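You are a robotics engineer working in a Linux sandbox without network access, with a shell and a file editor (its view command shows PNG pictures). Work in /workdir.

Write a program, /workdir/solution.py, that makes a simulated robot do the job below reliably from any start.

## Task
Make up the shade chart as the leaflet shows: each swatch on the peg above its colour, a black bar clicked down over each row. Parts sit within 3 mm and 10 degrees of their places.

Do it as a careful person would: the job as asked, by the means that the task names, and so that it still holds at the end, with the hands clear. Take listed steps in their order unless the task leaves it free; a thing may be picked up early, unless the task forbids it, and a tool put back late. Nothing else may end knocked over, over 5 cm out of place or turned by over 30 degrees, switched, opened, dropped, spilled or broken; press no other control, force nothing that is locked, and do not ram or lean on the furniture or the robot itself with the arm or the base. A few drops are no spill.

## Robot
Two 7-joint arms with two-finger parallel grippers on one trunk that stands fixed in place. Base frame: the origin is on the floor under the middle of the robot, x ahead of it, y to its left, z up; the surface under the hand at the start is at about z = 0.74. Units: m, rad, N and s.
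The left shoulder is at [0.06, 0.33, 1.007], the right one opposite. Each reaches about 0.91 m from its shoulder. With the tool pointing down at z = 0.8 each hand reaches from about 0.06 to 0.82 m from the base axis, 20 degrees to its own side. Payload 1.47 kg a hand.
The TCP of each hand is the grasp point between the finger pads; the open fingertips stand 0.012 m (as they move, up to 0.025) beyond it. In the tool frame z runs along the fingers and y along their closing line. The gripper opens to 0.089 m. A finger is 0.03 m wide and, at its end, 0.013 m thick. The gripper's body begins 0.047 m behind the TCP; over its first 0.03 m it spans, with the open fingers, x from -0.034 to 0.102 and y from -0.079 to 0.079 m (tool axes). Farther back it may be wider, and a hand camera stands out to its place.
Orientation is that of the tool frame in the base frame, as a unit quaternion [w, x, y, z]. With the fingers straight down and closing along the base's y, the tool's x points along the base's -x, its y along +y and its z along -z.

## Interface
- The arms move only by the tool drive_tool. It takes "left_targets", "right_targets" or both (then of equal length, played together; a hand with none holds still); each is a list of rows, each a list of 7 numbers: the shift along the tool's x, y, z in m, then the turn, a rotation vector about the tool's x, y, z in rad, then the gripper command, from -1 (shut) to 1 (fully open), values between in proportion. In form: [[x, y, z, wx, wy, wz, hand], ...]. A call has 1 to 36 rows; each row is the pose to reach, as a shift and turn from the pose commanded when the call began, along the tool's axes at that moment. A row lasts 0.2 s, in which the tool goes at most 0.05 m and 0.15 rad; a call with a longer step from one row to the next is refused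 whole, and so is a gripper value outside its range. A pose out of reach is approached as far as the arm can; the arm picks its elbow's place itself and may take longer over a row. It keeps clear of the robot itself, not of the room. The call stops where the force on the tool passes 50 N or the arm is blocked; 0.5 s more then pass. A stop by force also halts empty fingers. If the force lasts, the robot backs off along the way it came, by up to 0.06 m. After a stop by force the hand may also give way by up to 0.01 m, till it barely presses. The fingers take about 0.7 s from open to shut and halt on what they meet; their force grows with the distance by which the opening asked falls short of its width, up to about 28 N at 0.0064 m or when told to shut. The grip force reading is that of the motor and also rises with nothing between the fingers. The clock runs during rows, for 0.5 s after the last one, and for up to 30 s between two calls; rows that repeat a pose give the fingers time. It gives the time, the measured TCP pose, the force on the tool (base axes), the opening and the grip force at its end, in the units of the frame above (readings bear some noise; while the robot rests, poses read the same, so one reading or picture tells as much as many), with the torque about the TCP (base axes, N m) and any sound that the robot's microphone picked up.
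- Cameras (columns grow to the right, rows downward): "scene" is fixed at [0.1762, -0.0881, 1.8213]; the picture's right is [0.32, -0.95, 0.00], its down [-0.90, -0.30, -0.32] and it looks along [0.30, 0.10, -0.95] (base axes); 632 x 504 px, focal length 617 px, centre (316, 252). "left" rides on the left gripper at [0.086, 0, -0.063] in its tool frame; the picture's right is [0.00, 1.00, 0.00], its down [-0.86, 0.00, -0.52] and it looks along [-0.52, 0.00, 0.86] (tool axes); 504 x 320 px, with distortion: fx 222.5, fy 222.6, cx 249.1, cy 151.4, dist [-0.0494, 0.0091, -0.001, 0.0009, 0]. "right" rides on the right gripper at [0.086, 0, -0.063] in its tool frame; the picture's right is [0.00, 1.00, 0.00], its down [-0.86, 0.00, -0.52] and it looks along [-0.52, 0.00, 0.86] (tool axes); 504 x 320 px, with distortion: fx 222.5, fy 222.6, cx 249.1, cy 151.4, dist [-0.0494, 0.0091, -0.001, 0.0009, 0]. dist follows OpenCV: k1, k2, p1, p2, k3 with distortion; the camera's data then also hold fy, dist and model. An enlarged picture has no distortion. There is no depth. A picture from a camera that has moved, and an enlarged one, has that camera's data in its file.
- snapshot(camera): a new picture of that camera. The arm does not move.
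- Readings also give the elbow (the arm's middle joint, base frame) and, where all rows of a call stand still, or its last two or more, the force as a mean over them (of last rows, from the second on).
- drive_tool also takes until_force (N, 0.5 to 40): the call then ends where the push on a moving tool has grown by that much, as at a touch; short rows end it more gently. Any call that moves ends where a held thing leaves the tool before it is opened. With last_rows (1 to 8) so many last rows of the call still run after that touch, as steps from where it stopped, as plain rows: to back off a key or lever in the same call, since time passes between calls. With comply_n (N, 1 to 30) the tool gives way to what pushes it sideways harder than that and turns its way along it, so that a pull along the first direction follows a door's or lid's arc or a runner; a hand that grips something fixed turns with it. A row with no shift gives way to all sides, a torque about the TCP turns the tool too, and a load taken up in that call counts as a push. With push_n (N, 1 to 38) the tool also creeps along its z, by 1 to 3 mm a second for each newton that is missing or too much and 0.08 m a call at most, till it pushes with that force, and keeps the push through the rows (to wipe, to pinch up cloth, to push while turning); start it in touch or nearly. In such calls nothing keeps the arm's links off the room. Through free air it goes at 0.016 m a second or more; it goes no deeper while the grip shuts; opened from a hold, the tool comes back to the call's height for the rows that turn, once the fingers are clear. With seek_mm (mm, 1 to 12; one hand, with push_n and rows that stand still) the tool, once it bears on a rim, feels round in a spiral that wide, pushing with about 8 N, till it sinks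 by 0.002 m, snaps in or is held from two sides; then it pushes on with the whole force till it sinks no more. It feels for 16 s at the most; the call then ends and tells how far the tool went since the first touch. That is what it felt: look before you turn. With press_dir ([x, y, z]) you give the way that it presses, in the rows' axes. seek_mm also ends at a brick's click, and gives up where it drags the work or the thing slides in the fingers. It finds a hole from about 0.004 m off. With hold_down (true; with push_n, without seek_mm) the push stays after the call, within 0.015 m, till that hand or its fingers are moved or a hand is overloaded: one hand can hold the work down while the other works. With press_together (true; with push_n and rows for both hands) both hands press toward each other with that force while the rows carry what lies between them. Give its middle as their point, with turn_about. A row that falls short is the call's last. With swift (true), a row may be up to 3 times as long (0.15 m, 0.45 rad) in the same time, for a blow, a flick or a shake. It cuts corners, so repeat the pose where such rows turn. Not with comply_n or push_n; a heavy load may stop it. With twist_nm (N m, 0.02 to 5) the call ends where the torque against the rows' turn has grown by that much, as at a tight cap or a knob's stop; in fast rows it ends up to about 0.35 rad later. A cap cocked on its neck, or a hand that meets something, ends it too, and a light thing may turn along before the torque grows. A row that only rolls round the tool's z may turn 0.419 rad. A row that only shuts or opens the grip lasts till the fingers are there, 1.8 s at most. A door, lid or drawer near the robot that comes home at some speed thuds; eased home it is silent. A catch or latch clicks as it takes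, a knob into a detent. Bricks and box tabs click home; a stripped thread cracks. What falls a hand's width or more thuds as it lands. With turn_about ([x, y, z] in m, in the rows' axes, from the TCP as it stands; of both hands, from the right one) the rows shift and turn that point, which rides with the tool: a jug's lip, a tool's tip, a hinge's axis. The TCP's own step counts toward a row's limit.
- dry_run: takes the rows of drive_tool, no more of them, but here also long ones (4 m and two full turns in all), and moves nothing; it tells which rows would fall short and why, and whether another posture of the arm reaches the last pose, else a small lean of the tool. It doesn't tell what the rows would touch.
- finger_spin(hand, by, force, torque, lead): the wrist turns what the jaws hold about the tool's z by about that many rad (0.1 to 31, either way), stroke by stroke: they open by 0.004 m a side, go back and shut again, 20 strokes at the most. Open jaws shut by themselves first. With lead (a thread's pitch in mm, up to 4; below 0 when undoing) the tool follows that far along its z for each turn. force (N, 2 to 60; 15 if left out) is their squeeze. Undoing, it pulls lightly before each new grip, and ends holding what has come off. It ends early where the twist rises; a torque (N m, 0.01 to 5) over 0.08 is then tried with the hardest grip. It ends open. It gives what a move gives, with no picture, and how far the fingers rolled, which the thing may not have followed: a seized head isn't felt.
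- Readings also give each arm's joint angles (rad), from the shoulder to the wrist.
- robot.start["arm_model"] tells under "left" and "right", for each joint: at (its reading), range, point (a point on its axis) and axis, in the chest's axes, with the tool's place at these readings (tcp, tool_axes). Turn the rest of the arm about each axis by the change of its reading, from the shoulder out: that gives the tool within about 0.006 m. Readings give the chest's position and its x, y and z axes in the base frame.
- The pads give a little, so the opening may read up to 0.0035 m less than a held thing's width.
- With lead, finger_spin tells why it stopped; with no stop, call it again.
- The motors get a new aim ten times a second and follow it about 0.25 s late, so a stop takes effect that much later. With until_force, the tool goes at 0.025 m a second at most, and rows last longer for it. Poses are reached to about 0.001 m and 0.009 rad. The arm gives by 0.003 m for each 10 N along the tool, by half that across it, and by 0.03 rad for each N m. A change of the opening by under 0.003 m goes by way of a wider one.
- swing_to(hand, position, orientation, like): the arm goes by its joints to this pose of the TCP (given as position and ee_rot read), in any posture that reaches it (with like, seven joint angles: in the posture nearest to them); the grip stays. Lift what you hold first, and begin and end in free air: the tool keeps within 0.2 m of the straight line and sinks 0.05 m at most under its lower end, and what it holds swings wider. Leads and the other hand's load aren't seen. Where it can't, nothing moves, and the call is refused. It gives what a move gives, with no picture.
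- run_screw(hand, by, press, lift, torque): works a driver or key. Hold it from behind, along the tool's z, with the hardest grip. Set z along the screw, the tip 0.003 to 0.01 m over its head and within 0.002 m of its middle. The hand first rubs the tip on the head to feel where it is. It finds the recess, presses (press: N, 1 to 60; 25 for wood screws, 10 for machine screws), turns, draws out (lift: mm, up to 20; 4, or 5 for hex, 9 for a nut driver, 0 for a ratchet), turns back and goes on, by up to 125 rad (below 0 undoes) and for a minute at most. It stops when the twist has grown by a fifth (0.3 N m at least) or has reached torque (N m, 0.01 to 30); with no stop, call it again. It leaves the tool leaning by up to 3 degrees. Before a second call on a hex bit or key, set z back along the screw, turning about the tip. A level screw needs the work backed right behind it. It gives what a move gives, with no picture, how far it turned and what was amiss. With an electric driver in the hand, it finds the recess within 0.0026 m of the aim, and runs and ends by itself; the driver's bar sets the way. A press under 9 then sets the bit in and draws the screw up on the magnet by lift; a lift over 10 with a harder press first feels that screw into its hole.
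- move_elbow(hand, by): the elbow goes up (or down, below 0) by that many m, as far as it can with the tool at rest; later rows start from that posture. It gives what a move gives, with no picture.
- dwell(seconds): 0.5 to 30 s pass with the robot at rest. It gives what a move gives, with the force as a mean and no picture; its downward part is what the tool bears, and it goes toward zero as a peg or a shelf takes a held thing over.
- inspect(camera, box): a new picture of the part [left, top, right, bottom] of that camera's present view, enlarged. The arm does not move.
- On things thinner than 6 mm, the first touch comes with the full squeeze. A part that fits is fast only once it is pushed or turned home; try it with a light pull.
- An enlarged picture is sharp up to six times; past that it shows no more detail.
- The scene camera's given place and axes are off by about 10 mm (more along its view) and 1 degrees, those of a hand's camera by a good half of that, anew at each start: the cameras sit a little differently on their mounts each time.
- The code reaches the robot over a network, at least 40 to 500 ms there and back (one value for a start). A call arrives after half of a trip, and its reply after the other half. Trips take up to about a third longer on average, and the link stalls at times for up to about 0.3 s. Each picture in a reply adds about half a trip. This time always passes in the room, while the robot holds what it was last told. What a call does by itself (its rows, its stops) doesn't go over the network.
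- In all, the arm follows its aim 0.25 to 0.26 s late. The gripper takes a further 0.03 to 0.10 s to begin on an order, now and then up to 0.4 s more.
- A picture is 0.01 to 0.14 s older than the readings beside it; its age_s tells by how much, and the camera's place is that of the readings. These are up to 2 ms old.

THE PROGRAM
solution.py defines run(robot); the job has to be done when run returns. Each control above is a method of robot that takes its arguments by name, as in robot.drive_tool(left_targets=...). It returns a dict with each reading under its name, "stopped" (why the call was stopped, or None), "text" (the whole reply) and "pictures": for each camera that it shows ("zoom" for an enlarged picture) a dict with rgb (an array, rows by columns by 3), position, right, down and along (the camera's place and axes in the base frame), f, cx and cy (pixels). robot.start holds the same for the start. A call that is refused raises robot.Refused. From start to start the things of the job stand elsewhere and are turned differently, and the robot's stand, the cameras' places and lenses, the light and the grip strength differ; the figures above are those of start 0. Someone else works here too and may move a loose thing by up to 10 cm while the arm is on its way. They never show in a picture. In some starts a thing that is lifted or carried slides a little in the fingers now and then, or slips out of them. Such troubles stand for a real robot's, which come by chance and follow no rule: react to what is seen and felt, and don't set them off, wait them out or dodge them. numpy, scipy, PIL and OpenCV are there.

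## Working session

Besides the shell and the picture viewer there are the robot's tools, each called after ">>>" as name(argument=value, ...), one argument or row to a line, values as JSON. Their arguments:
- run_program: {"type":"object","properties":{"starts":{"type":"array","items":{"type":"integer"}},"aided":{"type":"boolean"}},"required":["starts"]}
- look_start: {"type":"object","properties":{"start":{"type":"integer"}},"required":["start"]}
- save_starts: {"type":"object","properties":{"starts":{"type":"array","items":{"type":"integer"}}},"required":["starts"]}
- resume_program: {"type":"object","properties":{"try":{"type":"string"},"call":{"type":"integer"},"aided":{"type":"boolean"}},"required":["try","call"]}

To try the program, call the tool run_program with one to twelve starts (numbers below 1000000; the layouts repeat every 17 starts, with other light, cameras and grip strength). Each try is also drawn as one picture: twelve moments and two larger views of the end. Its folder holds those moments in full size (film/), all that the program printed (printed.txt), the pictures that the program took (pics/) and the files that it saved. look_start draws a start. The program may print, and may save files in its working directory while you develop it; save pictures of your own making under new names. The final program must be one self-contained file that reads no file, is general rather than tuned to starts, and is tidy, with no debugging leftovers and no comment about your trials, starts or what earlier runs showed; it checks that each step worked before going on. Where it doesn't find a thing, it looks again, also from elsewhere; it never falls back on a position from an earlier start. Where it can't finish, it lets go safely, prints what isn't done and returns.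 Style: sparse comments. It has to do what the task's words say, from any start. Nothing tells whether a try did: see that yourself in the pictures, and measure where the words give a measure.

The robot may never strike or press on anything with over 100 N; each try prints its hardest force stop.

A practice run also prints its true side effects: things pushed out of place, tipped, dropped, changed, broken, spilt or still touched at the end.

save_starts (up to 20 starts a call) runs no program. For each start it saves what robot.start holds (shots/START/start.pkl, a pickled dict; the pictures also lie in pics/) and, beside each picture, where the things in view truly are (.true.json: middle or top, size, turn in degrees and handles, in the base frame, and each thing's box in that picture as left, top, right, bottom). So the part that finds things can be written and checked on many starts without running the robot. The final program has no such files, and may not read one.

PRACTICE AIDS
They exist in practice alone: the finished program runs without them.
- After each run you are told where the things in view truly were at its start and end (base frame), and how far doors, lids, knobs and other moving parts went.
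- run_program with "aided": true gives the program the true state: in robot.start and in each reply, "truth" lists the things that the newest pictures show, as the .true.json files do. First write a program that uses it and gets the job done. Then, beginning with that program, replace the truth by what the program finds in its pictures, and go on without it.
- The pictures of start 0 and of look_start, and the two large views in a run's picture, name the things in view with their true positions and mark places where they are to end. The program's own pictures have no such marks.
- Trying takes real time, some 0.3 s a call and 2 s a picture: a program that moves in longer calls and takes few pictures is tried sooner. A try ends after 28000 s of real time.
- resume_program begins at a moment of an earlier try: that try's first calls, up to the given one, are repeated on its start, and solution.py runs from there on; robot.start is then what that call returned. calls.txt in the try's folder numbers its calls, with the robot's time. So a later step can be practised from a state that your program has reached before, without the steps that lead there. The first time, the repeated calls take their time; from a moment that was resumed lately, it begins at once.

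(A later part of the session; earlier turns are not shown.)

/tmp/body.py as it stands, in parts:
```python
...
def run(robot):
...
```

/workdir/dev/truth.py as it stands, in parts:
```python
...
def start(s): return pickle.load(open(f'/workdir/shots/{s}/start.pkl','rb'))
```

>>> run_program(
  starts=[204,211,213,215,216],
)

```text
start 204: the program ran to its end; ended at 1043 s after 584 calls; force stops 0; side effects: none; picture: runs/039_start204/film.png
truly, at the start (base frame, m): shade board middle [0.504, -0.091, 0.759], turned -93.0 degrees; black swatch middle [0.775, 0.28, 0.746], turned 105.0 degrees; brown swatch middle [0.484, 0.096, 0.746], turned -176.0 degrees; beige swatch middle [0.398, 0.277, 0.746], turned -148.0 degrees; white swatch middle [0.636, 0.127, 0.746], turned -50.0 degrees; red swatch middle [0.527, 0.229, 0.746], turned -104.0 degrees; orange swatch middle [0.411, 0.369, 0.746], turned -77.0 degrees; yellow swatch middle [0.522, 0.295, 0.746], turned 91.0 degrees; pink swatch middle [0.618, 0.419, 0.746], turned -61.0 degrees; purple swatch middle [0.624, 0.221, 0.746], turned 88.0 degrees; blue swatch middle [0.637, 0.29, 0.746], turned -88.0 degrees; green swatch middle [0.746, 0.189, 0.746], turned -23.0 degrees; grey swatch middle [0.417, 0.095, 0.746], turned -34.0 degrees; clamp bar middle [0.488, -0.278, 0.754], turned 3.0 degrees; clamp bar middle [0.49, -0.32, 0.754], turned 3.0 degrees; clamp bar middle [0.481, -0.433, 0.75], turned -144.0 degrees
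truly, at the end (base frame, m): shade board middle [0.504, -0.091, 0.759], turned -93.0 degrees; black swatch middle [0.589, -0.027, 0.76], turned -94.0 degrees; brown swatch middle [0.586, -0.073, 0.76], turned -94.0 degrees; beige swatch middle [0.584, -0.118, 0.76], turned -93.0 degrees; white swatch middle [0.58, -0.164, 0.76], turned -93.0 degrees; red swatch middle [0.502, -0.023, 0.76], turned -93.0 degrees; orange swatch middle [0.5, -0.068, 0.76], turned -93.0 degrees; yellow swatch middle [0.497, -0.113, 0.76], turned -93.0 degrees; pink swatch middle [0.495, -0.159, 0.76], turned -93.0 degrees; purple swatch middle [0.416, -0.017, 0.76], turned -94.0 degrees; blue swatch middle [0.414, -0.063, 0.76], turned -93.0 degrees; green swatch middle [0.411, -0.109, 0.76], turned -93.0 degrees; grey swatch middle [0.409, -0.155, 0.76], turned -93.0 degrees; clamp bar middle [0.522, -0.092, 0.771], turned 86.0 degrees; clamp bar middle [0.436, -0.087, 0.771], turned 87.0 degrees; clamp bar middle [0.608, -0.097, 0.771], turned -93.0 degrees

start 211: the program ran to its end; ended at 1035 s after 603 calls; force stops 0; side effects: none; picture: runs/039_start211/film.png
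truly, at the start (base frame, m): shade board middle [0.52, 0.0, 0.759], turned -86.0 degrees; black swatch middle [0.41, 0.342, 0.746], turned 132.0 degrees; brown swatch middle [0.503, 0.235, 0.746], turned 131.0 degrees; beige swatch middle [0.319, 0.269, 0.746], turned -176.0 degrees; white swatch middle [0.668, 0.26, 0.746], turned -169.0 degrees; red swatch middle [0.51, 0.317, 0.746], turned 13.0 degrees; orange swatch middle [0.74, 0.404, 0.746], turned 95.0 degrees; yellow swatch middle [0.598, 0.31, 0.746], turned -121.0 degrees; pink swatch middle [0.592, 0.191, 0.746], turned -126.0 degrees; purple swatch middle [0.325, 0.183, 0.746], turned 174.0 degrees; blue swatch middle [0.411, 0.468, 0.746], turned 104.0 degrees; green swatch middle [0.539, 0.447, 0.746], turned 46.0 degrees; grey swatch middle [0.416, 0.252, 0.746], turned 98.0 degrees; clamp bar middle [0.456, -0.338, 0.744], turned -149.0 degrees; clamp bar middle [0.463, -0.223, 0.754], turned 180.0 degrees; clamp bar middle [0.48, -0.252, 0.754], turned 0.0 degrees
truly, at the end (base frame, m): shade board middle [0.52, 0.0, 0.759], turned -86.0 degrees; black swatch middle [0.597, 0.074, 0.76], turned -87.0 degrees; brown swatch middle [0.6, 0.028, 0.76], turned -86.0 degrees; beige swatch middle [0.602, -0.018, 0.76], turned -86.0 degrees; white swatch middle [0.605, -0.064, 0.76], turned -86.0 degrees; red swatch middle [0.511, 0.068, 0.76], turned -87.0 degrees; orange swatch middle [0.514, 0.023, 0.76], turned -86.0 degrees; yellow swatch middle [0.516, -0.024, 0.76], turned -87.0 degrees; pink swatch middle [0.519, -0.069, 0.76], turned -87.0 degrees; purple swatch middle [0.425, 0.063, 0.76], turned -86.0 degrees; blue swatch middle [0.428, 0.017, 0.76], turned -86.0 degrees; green swatch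 middle [0.43, -0.029, 0.76], turned -87.0 degrees; grey swatch middle [0.434, -0.075, 0.76], turned -87.0 degrees; clamp bar middle [0.624, 0.007, 0.771], turned -86.0 degrees; clamp bar middle [0.538, 0.001, 0.771], turned -86.0 degrees; clamp bar middle [0.452, -0.005, 0.771], turned 94.0 degrees

start 213: the program ran to its end; ended at 1172 s after 728 calls; force stops 0; side effects: none; picture: runs/039_start213/film.png
truly, at the start (base frame, m): shade board middle [0.659, -0.097, 0.759], turned -91.0 degrees; black swatch middle [0.677, 0.211, 0.746], turned -81.0 degrees; brown swatch middle [0.822, 0.112, 0.746], turned -113.0 degrees; beige swatch middle [0.547, 0.083, 0.746], turned -119.0 degrees; white swatch middle [0.776, 0.308, 0.746], turned 179.0 degrees; red swatch middle [0.576, 0.163, 0.746], turned 35.0 degrees; orange swatch middle [0.605, 0.262, 0.746], turned -99.0 degrees; yellow swatch middle [0.772, 0.188, 0.746], turned 39.0 degrees; pink swatch middle [0.734, 0.077, 0.746], turned 57.0 degrees; purple swatch middle [0.551, 0.374, 0.746], turned -97.0 degrees; blue swatch middle [0.917, 0.319, 0.746], turned -64.0 degrees; green swatch middle [0.635, 0.077, 0.746], turned 92.0 degrees; grey swatch middle [0.689, 0.37, 0.746], turned -128.0 degrees; clamp bar middle [0.713, -0.267, 0.754], turned -1.0 degrees; clamp bar middle [0.712, -0.308, 0.754], turned -1.0 degrees; clamp bar middle [0.639, -0.408, 0.744], turned -33.0 degrees
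truly, at the end (base frame, m): shade board middle [0.659, -0.097, 0.759], turned -91.0 degrees; black swatch middle [0.74, -0.029, 0.76], turned -91.0 degrees; brown swatch middle [0.74, -0.076, 0.76], turned -91.0 degrees; beige swatch middle [0.74, -0.121, 0.76], turned -91.0 degrees; white swatch middle [0.738, -0.167, 0.76], turned -91.0 degrees; red swatch middle [0.654, -0.027, 0.76], turned -91.0 degrees; orange swatch middle [0.653, -0.074, 0.76], turned -91.0 degrees; yellow swatch middle [0.653, -0.119, 0.76], turned -91.0 degrees; pink swatch middle [0.652, -0.165, 0.76], turned -91.0 degrees; purple swatch middle [0.569, -0.026, 0.76], turned -91.0 degrees; blue swatch middle [0.567, -0.073, 0.76], turned -91.0 degrees; green swatch middle [0.567, -0.118, 0.76], turned -91.0 degrees; grey swatch middle [0.566, -0.164, 0.76], turned -91.0 degrees; clamp bar middle [0.763, -0.098, 0.771], turned 89.0 degrees; clamp bar middle [0.677, -0.097, 0.771], turned 89.0 degrees; clamp bar middle [0.591, -0.096, 0.771], turned 89.0 degrees

start 215: the program ran to its end; ended at 1025 s after 623 calls; force stops 0; side effects: none; picture: runs/039_start215/film.png
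truly, at the start (base frame, m): shade board middle [0.601, -0.105, 0.759], turned -92.0 degrees; black swatch middle [0.47, 0.293, 0.746], turned -153.0 degrees; brown swatch middle [0.563, 0.097, 0.746], turned -86.0 degrees; beige swatch middle [0.464, 0.425, 0.746], turned -61.0 degrees; white swatch middle [0.643, 0.239, 0.746], turned -65.0 degrees; red swatch middle [0.661, 0.393, 0.746], turned -179.0 degrees; orange swatch middle [0.475, 0.104, 0.746], turned -116.0 degrees; yellow swatch middle [0.629, 0.162, 0.746], turned 46.0 degrees; pink swatch middle [0.846, 0.187, 0.746], turned -93.0 degrees; purple swatch middle [0.461, 0.225, 0.746], turned -92.0 degrees; blue swatch middle [0.568, 0.412, 0.746], turned 108.0 degrees; green swatch middle [0.794, 0.131, 0.746], turned -66.0 degrees; grey swatch middle [0.516, 0.169, 0.746], turned 100.0 degrees; clamp bar middle [0.549, -0.461, 0.744], turned 176.0 degrees; clamp bar middle [0.664, -0.314, 0.754], turned 174.0 degrees; clamp bar middle [0.528, -0.393, 0.744], turned 0.0 degrees
truly, at the end (base frame, m): shade board middle [0.601, -0.105, 0.759], turned -92.0 degrees; black swatch middle [0.685, -0.039, 0.76], turned -93.0 degrees; brown swatch middle [0.682, -0.085, 0.76], turned -93.0 degrees; beige swatch middle [0.681, -0.131, 0.76], turned -92.0 degrees; white swatch middle [0.679, -0.177, 0.76], turned -92.0 degrees; red swatch middle [0.598, -0.035, 0.76], turned -92.0 degrees; orange swatch middle [0.596, -0.082, 0.76], turned -92.0 degrees; yellow swatch middle [0.595, -0.127, 0.76], turned -92.0 degrees; pink swatch middle [0.593, -0.174, 0.76], turned -92.0 degrees; purple swatch middle [0.512, -0.032, 0.76], turned -93.0 degrees; blue swatch middle [0.511, -0.078, 0.76], turned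 -92.0 degrees; green swatch middle [0.509, -0.124, 0.76], turned -92.0 degrees; grey swatch middle [0.508, -0.17, 0.76], turned -92.0 degrees; clamp bar middle [0.705, -0.109, 0.771], turned -92.0 degrees; clamp bar middle [0.533, -0.102, 0.771], turned -92.0 degrees; clamp bar middle [0.619, -0.105, 0.771], turned 88.0 degrees

start 216: the program ran to its end; ended at 938 s after 585 calls; force stops 0; side effects: none; picture: runs/039_start216/film.png
truly, at the start (base frame, m): shade board middle [0.518, -0.092, 0.759], turned -91.0 degrees; black swatch middle [0.443, 0.177, 0.746], turned 49.0 degrees; brown swatch middle [0.689, 0.352, 0.746], turned -60.0 degrees; beige swatch middle [0.361, 0.141, 0.746], turned 2.0 degrees; white swatch middle [0.53, 0.094, 0.746], turned 145.0 degrees; red swatch middle [0.723, 0.144, 0.746], turned 170.0 degrees; orange swatch middle [0.561, 0.372, 0.746], turned 121.0 degrees; yellow swatch middle [0.553, 0.191, 0.746], turned -6.0 degrees; pink swatch middle [0.465, 0.089, 0.746], turned 12.0 degrees; purple swatch middle [0.62, 0.072, 0.746], turned -87.0 degrees; blue swatch middle [0.412, 0.373, 0.746], turned -114.0 degrees; green swatch middle [0.721, 0.074, 0.746], turned -85.0 degrees; grey swatch middle [0.743, 0.235, 0.746], turned 165.0 degrees; clamp bar middle [0.471, -0.274, 0.754], turned 5.0 degrees; clamp bar middle [0.475, -0.316, 0.754], turned 5.0 degrees; clamp bar middle [0.693, -0.421, 0.744], turned 30.0 degrees
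truly, at the end (base frame, m): shade board middle [0.518, -0.092, 0.759], turned -91.0 degrees; black swatch middle [0.6, -0.024, 0.76], turned -91.0 degrees; brown swatch middle [0.599, -0.07, 0.76], turned -91.0 degrees; beige swatch middle [0.598, -0.115, 0.76], turned -91.0 degrees; white swatch middle [0.598, -0.162, 0.76], turned -91.0 degrees; red swatch middle [0.514, -0.022, 0.76], turned -91.0 degrees; orange swatch middle [0.513, -0.068, 0.76], turned -91.0 degrees; yellow swatch middle [0.512, -0.114, 0.76], turned -91.0 degrees; pink swatch middle [0.511, -0.16, 0.76], turned -91.0 degrees; purple swatch middle [0.428, -0.021, 0.76], turned -91.0 degrees; blue swatch middle [0.428, -0.067, 0.76], turned -91.0 degrees; green swatch middle [0.426, -0.113, 0.76], turned -91.0 degrees; grey swatch middle [0.425, -0.159, 0.76], turned -91.0 degrees; clamp bar middle [0.536, -0.092, 0.771], turned 89.0 degrees; clamp bar middle [0.45, -0.09, 0.771], turned 89.0 degrees; clamp bar middle [0.622, -0.093, 0.771], turned 89.0 degrees
```

```bash
cd /workdir; cat > dev/seq.py <<'E'
import sys,glob,re,itertools
C={'swing_to':'w','drive_tool':'d','snapshot':'S','inspect':'I'}
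for d in sorted(glob.glob('/workdir/runs/03[6-9]_*')+glob.glob('/workdir/runs/033_*')):
    s=''.join(C[l.split()[3]] for l in open(d+'/calls.txt'))
    # a look at the board followed directly by enlarged pictures is a review, i.e. a new search
    searches=[m.start()+1 for m in re.finditer(r'wSI+',s)]
    print(d.split('/')[-1],len(s),[(k,re.sub(r'(.)\1{2,}',lambda m:m.group(1)+str(len(m.group(0))),s[max(0,k-26):k+5])) for k in searches])
E
python dev/seq.py
```

```text
033_start109 636 [(252, 'd11IwId8wddwSIIwI'), (298, 'IwId8w8Sd5wSIIww'), (452, 'd12IwwSwIwIwIwIwwSI3w'), (520, 'ddwd11wSwIwIwIwIwwSIIwI'), (585, 'ddwd9wwSwIwIwIwIwdwSIwId')]
033_start110 750 [(555, 'd10Iw3SwIwIwIwIw3SI3w'), (627, 'wd12wSwIwIwIwIw3SIIww'), (696, 'dwd11wSwIwIwIwIw3SIw3')]
033_start114 736 [(338, 'd10IwId8wwddwSI3w'), (387, 'd15wd9wSI3w'), (435, 'wId8w6d7w3SI3w'), (550, 'd11IwdwSwIwIwIwIwwSI3w'), (617, 'ddwd11wSwIwIwIwIwwSIIwI'), (684, 'dwd10wwSwIwIwIwIwdwSIwwI')]
036_start201 739 [(122, 'ddIwwId18wwSIwIw'), (165, 'wIwIwwIwwId14wwSIwIw'), (226, 'd7w9d9wSIwIw'), (552, 'Id11IwwSwIwIwIwIwwSI3w'), (620, 'dwd10wwSwIwIwIwIwdwSIIww'), (687, 'd3wd10wSwIwIwIwIwwSIwId')]
036_start205 617 [(424, 'Id11IwwSwIwIwIwIwwSI3w'), (491, 'dwd9wwSwIwIwIwwIwdwSIIww'), (560, 'ddwd11wSwIwIwIwIwwSIwwI')]
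036_start214 700 [(298, 'Id14wd9wSIIwI'), (428, 'd3IwId9wd9wSI3w'), (508, 'd11IwwSwIwIwIwwIwwSI3w'), (579, 'wd12wSwIwIwIwwIwwSIIww'), (646, 'ddwd11wSwIwIwIwIwwSIwwI')]
037_start208 697 [(96, 'd3IwId9wd9wSIwIw'), (241, 'IwId13wd8wSIwIw'), (510, 'd11Iw3SwIwIwIwIwwSI3w'), (578, 'ddwd11wSwIwIwIwIwwSIIww'), (645, 'ddwd11wSwIwIwIwIwwSIwwI')]
037_start209 660 [(145, 'Id11IwId10wSIwIw'), (327, 'd3IwId9wd9wSIIwI'), (471, 'd11IwwSwIwIwIwIw3SI3w'), (538, 'd3wd9wSwIwIwIwIw3SIIww'), (605, 'ddwd10wSwIwIwIwIw3SIw3')]
037_start212 853 [(168, 'd7Iw3Id8w3ddwSIwIw'), (651, 'd10Iw3SwIwIwIwIw3SI3w'), (724, 'd13wSwIwIwIwIw3SIIww'), (798, 'wd12wSwIwIwIwIw3SIw3')]
037_start217 678 [(263, 'wId14wd8wSIIwI'), (397, 'd3IwId9wd9wSI3w'), (491, 'd11Iw3SwIwIwIwIwwSI3w'), (560, 'ddwd11wSwIwIwIwIwwSIIww'), (626, 'ddwd11wSwIwIwIwIwwSIwwI')]
038_start202 762 [(264, 'd7IwId8wSd5wSIIww'), (307, 'wIwIwIwId9wd6wwSIIwI'), (350, 'wIwIwId8wd10wSIIwI'), (398, 'wId8w6d9wSIIwI'), (576, 'd10IwwdwSwIwIwIwIwwSI3w'), (645, 'dwd12wSwIwIwIwIwwSIIww'), (710, 'ddwd11wSwIwIwIwIwwSIwwI')]
038_start203 613 [(404, 'Id11IwwSwIwIwIwIwwSI3w'), (471, 'ddwd11wSwIwIwIwIwwSIIwI'), (537, 'ddwd9wwSwIwIwIwIwdwSIwwI'), (560, 'wdwSIwwId6wSwIwIwIwIwwSIwwI')]
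038_start206 601 [(414, 'Id11IwwSwIwIwIwIwwSI3w'), (482, 'dwd12wSwIwIwIwIwwSIIww'), (549, 'ddwd11wSwIwIwIwIwwSIwwI')]
038_start207 640 [(145, 'Id11IwId10wSIwIw'), (452, 'Id11IwwSwIwIwIwIwwSI3w'), (521, 'wd11wwSwIwIwIwIwdwSIIwI'), (587, 'ddwd9wwSwIwIwIwIwdwSIwwI')]
038_start210 631 [(218, 'd3IwId8wSdSId6wSIIwI'), (362, 'd6wSdSId11IwIwSI3w'), (445, 'Id11IwwSwIwIwIwIwwSI3w'), (513, 'ddwd11wSwIwIwIwIwwSIIwI'), (579, 'ddwd9wwSwIwIwIwIwdwSIwwI')]
039_start204 584 [(399, 'Id11IwwSwIwIwIwIwwSI3w'), (468, 'ddwd11wSwIwIwIwIwwSIIww'), (533, 'd3wd10wSwIwIwIwIwwSIwwI')]
039_start211 597 [(411, 'd12IwwSwIwIwIwIwwSI3w'), (480, 'ddwd11wSwIwIwIwIwwSIIwI'), (546, 'ddwd9wwSwIwIwIwIwdwSIwId')]
039_start213 727 [(409, 'IwId11wwd9wSI3w'), (529, 'd10Iw3SwIwIwIwIw3SI3w'), (603, 'd12wSwIwIwIwIw4SIIww'), (673, 'd11wSwIwIwIwwIw4SIw3')]
039_start215 623 [(125, 'dIwId10wd8w3SIwIw'), (436, 'd11Iw3SwIwIwIwIwwSI3w'), (505, 'dwd12wSwIwIwIwIwwSIIww'), (572, 'ddwd11wSwIwIwIwIwwSIwwI')]
039_start216 585 [(402, 'Id11IwwSwIwIwIwIwwSI3w'), (468, 'd3wd10wSwIwIwIwIwwSIIwI'), (534, 'dwd10wwSwIwIwIwIwdwSIwwI')]
```

```bash
cd /workdir/dev; ls ../runs/036_start201/pics | sed -n 30,75p | grep png | tr '\n' ' '; sed -n 96,126p ../runs/036_start201/calls.txt | tr '\n' ';'; echo; for x in "037_start209 131 146" "037_start212 150 169" "038_start202 244 265" "038_start203 549 561" "038_start207 131 146" "038_start210 197 219" "036_start201 144 166"; do set -- $x; echo == $1; sed -n $2,$3p ../runs/$1/calls.txt | awk '{printf "%s:%s%s ", $1, $2, substr($4,1,2)}'; echo; done
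```

```text
034_left.png 036_left.png 039_left.png 041_zoom.png 044_zoom.png 047_zoom.png 049_zoom.png 052_zoom.png 056_zoom.png 061_zoom.png 073_right.png 075_right.png 076_zoom.png 089_zoom.png 092_zoom.png 103_right.png 105_right.png 106_zoom.png 119_zoom.png 123_zoom.png 146_left.png 147_zoom.png 149_zoom.png 96 197.0 s drive_tool;97 198.2 s drive_tool;98 199.6 s drive_tool;99 199.7 s inspect;100 207.7 s swing_to;101 210.5 s swing_to;102 210.6 s inspect;103 211.8 s drive_tool;104 214.4 s drive_tool;105 215.4 s drive_tool;106 216.2 s drive_tool;107 217.0 s drive_tool;108 218.0 s drive_tool;109 219.6 s drive_tool;110 220.3 s drive_tool;111 221.2 s drive_tool;112 222.0 s drive_tool;113 222.8 s drive_tool;114 223.6 s drive_tool;115 224.4 s drive_tool;116 228.2 s drive_tool;117 229.2 s drive_tool;118 230.2 s drive_tool;119 231.2 s drive_tool;120 232.6 s drive_tool;121 234.7 s swing_to;122 236.5 s swing_to;123 236.6 s snapshot;124 237.2 s inspect;125 240.1 s swing_to;126 240.2 s inspect;
== 037_start209
131:285.8dr 132:286.0in 133:289.9sw 134:290.2in 135:292.1dr 136:294.9dr 137:296.2dr 138:297.4dr 139:298.4dr 140:299.7dr 141:300.9dr 142:301.9dr 143:303.4dr 144:305.0dr 145:307.1sw 146:307.4sn 
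== 037_start212
150:384.2in 151:388.6sw 152:390.9sw 153:397.5sw 154:397.6in 155:399.1dr 156:401.5dr 157:402.6dr 158:403.6dr 159:404.4dr 160:405.8dr 161:406.9dr 162:408.0dr 163:409.8sw 164:411.7sw 165:412.8sw 166:413.8dr 167:415.6dr 168:417.0sw 169:417.1sn 
== 038_start202
244:506.8dr 245:508.3dr 246:508.8in 247:513.4sw 248:513.8in 249:515.9dr 250:518.9dr 251:520.4dr 252:521.6dr 253:522.8dr 254:524.1dr 255:525.3dr 256:526.6dr 257:529.1sw 258:529.6sn 259:533.2dr 260:534.6dr 261:535.9dr 262:537.2dr 263:538.9dr 264:541.0sw 265:541.5sn 
== 038_start203
549:1093.6sw 550:1094.0sn 551:1096.5sw 552:1097.0in 553:1102.0sw 554:1102.5in 555:1106.0sw 556:1106.5in 557:1109.4sw 558:1109.9in 559:1131.2sw 560:1134.7sw 561:1135.2sn 
== 038_start207
131:271.7dr 132:272.0in 133:276.6sw 134:276.9in 135:278.5dr 136:281.3dr 137:282.5dr 138:283.5dr 139:284.4dr 140:285.8dr 141:287.0dr 142:288.0dr 143:289.3dr 144:290.9dr 145:292.7sw 146:292.9sn 
== 038_start210
197:412.5sw 198:412.8in 199:414.5dr 200:417.3dr 201:418.6dr 202:419.6dr 203:420.6dr 204:421.8dr 205:422.9dr 206:424.4dr 207:426.3sw 208:426.6sn 209:430.0dr 210:430.4sn 211:431.2in 212:432.6dr 213:433.7dr 214:434.9dr 215:436.0dr 216:437.3dr 217:438.9dr 218:440.9sw 219:441.2sn 
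== 036_start201
144:299.4sw 145:300.9sw 146:301.0in 147:305.3sw 148:307.3sw 149:307.4in 150:308.8dr 151:311.4dr 152:312.6dr 153:313.4dr 154:314.7dr 155:315.7dr 156:317.2dr 157:318.0dr 158:319.1dr 159:320.1dr 160:321.8dr 161:322.8dr 162:323.8dr 163:325.2dr 164:326.9sw 165:328.9sw 166:329.3sn 
```

```bash
cd /workdir/dev; cat > x21.py <<'E'
import glob,cv2,numpy as np,sys
def pics(run):
    calls=[int(l.split()[0]) for l in open(f'/workdir/runs/{run}/calls.txt') if l.split()[3] in('snapshot','inspect')]
    files=sorted((f for f in glob.glob(f'/workdir/runs/{run}/pics/*.png') if not f.split('/')[-1].startswith('000')),key=lambda f:int(f.split('/')[-1].split('_')[0]))
    print(run,len(calls),len(files)); return calls,files
def row(run,at,before,after):
    calls,files=pics(run); k=int(np.searchsorted(calls,at)); ims=[]
    for j in [k+d for d in before+after]:
        im=cv2.resize(cv2.imread(files[j]),(320,203),interpolation=cv2.INTER_AREA); cv2.putText(im,f'{run[-3:]} c{calls[j]}',(4,14),0,0.5,(0,255,255),1,cv2.LINE_AA); ims.append(im)
    return np.hstack(ims)
ev=[('036_start201',123),('036_start201',166),('037_start209',146),('037_start212',169),('038_start202',265),('038_start203',550),('038_start207',146),('038_start210',219)]
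cv2.imwrite('/workdir/view/a.png',np.vstack([row(r,a,[-1],[0,1,2,3]) for r,a in ev]))
E
python x21.py
```

```text
036_start201 158 158
036_start201 158 158
037_start209 146 146
037_start212 176 176
038_start202 174 174
038_start203 129 129
038_start207 138 138
038_start210 150 150
```

View /workdir/view/a.png

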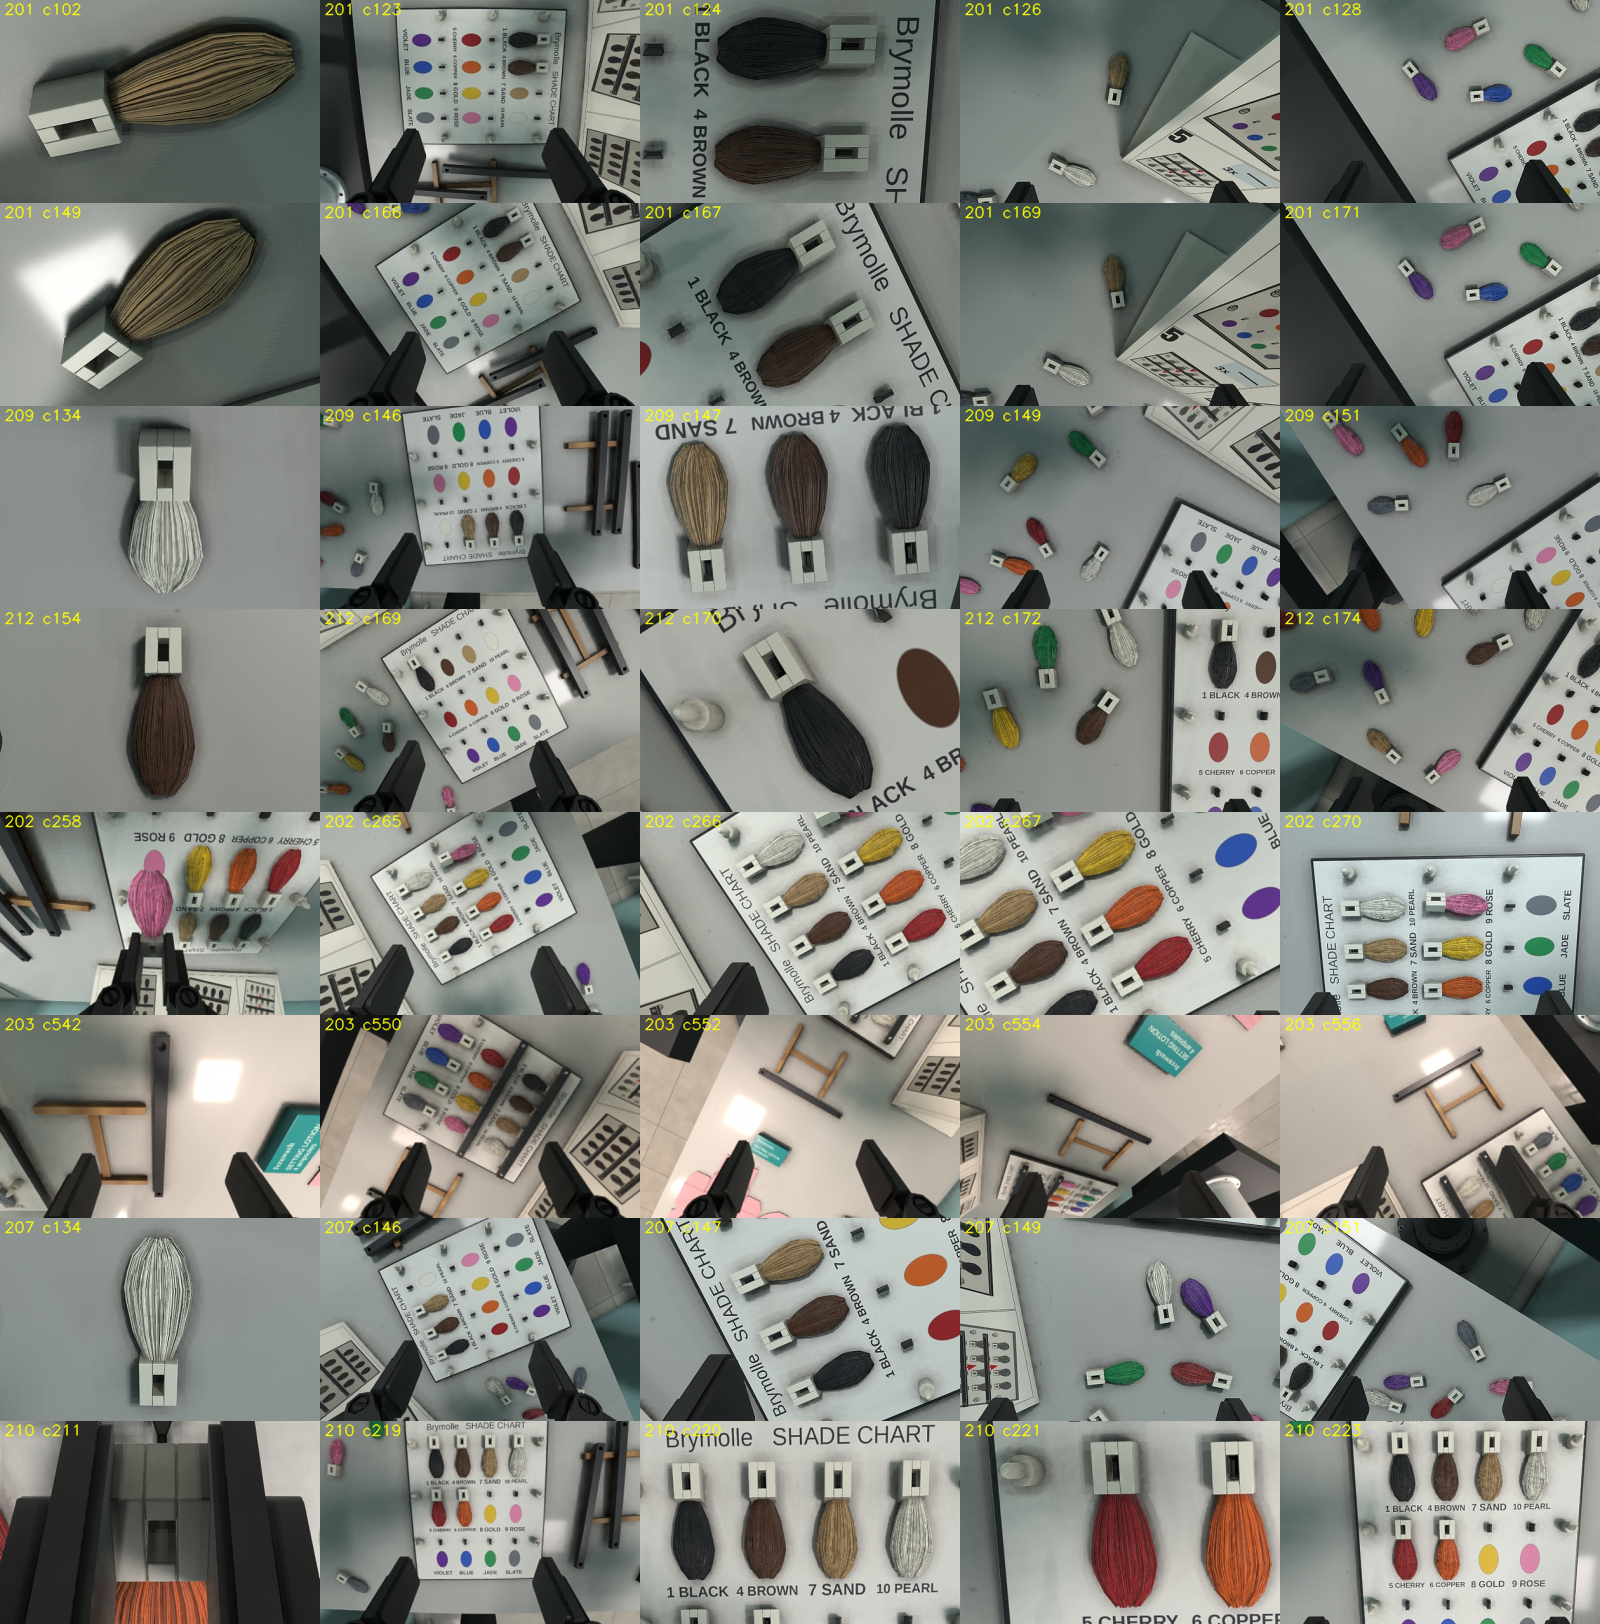

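```bash
cd /workdir; md5sum solution.py; md5sum runs/03[6-9]_*/solution.py | cut -c1-32 | sort | uniq -c; cat runs/03[6-9]_*/printed.txt | wc -c; grep -n "open(\|truth\|pickle\|dbg" solution.py
```

```text
04d874ef5249eb0b6de431d4730cc675  solution.py
     17 04d874ef5249eb0b6de431d4730cc675
0
```

View /workdir/runs/036_start201/film.png

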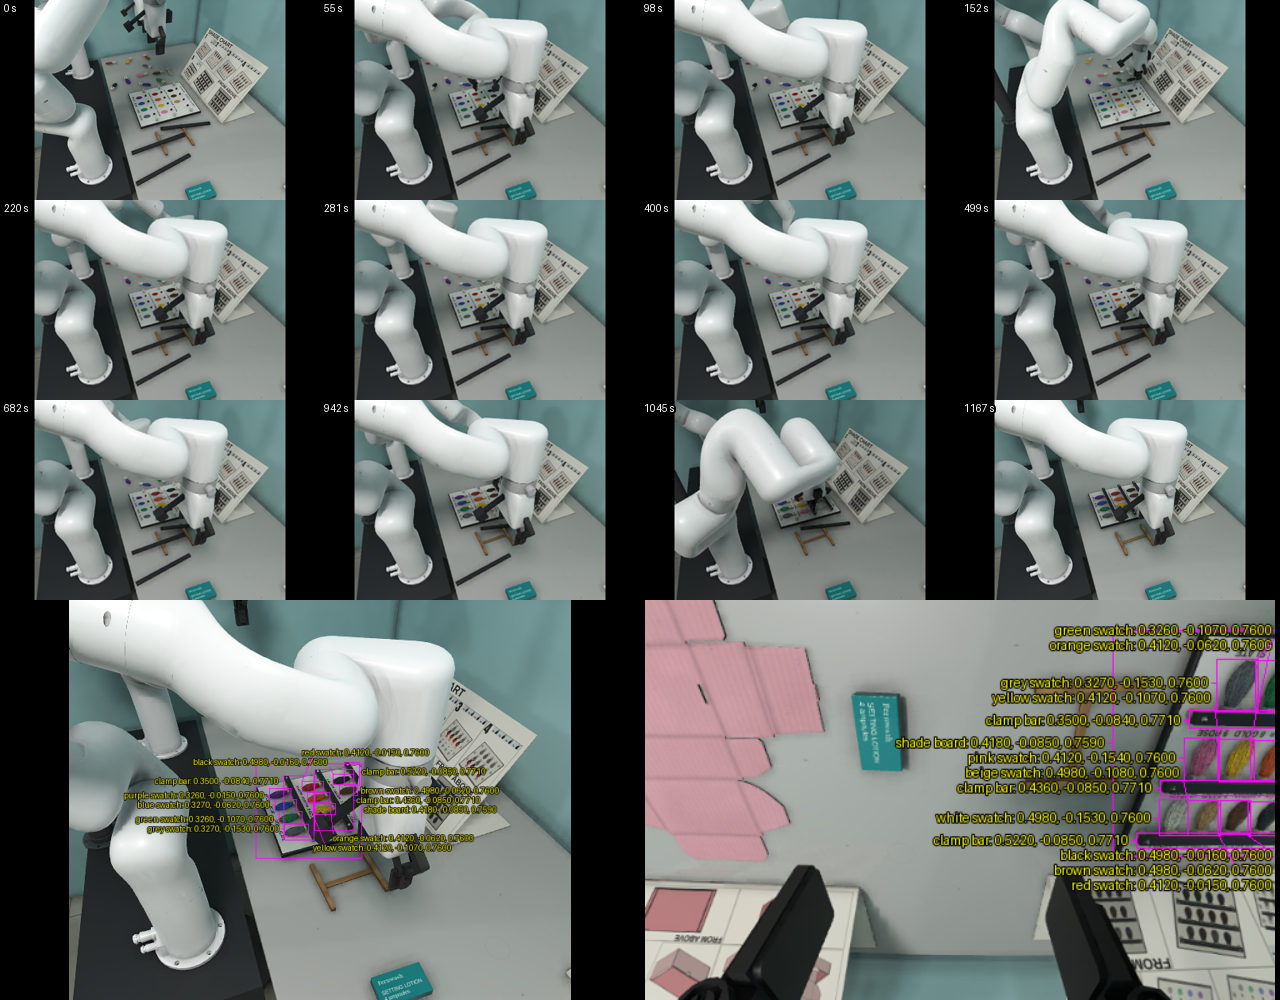

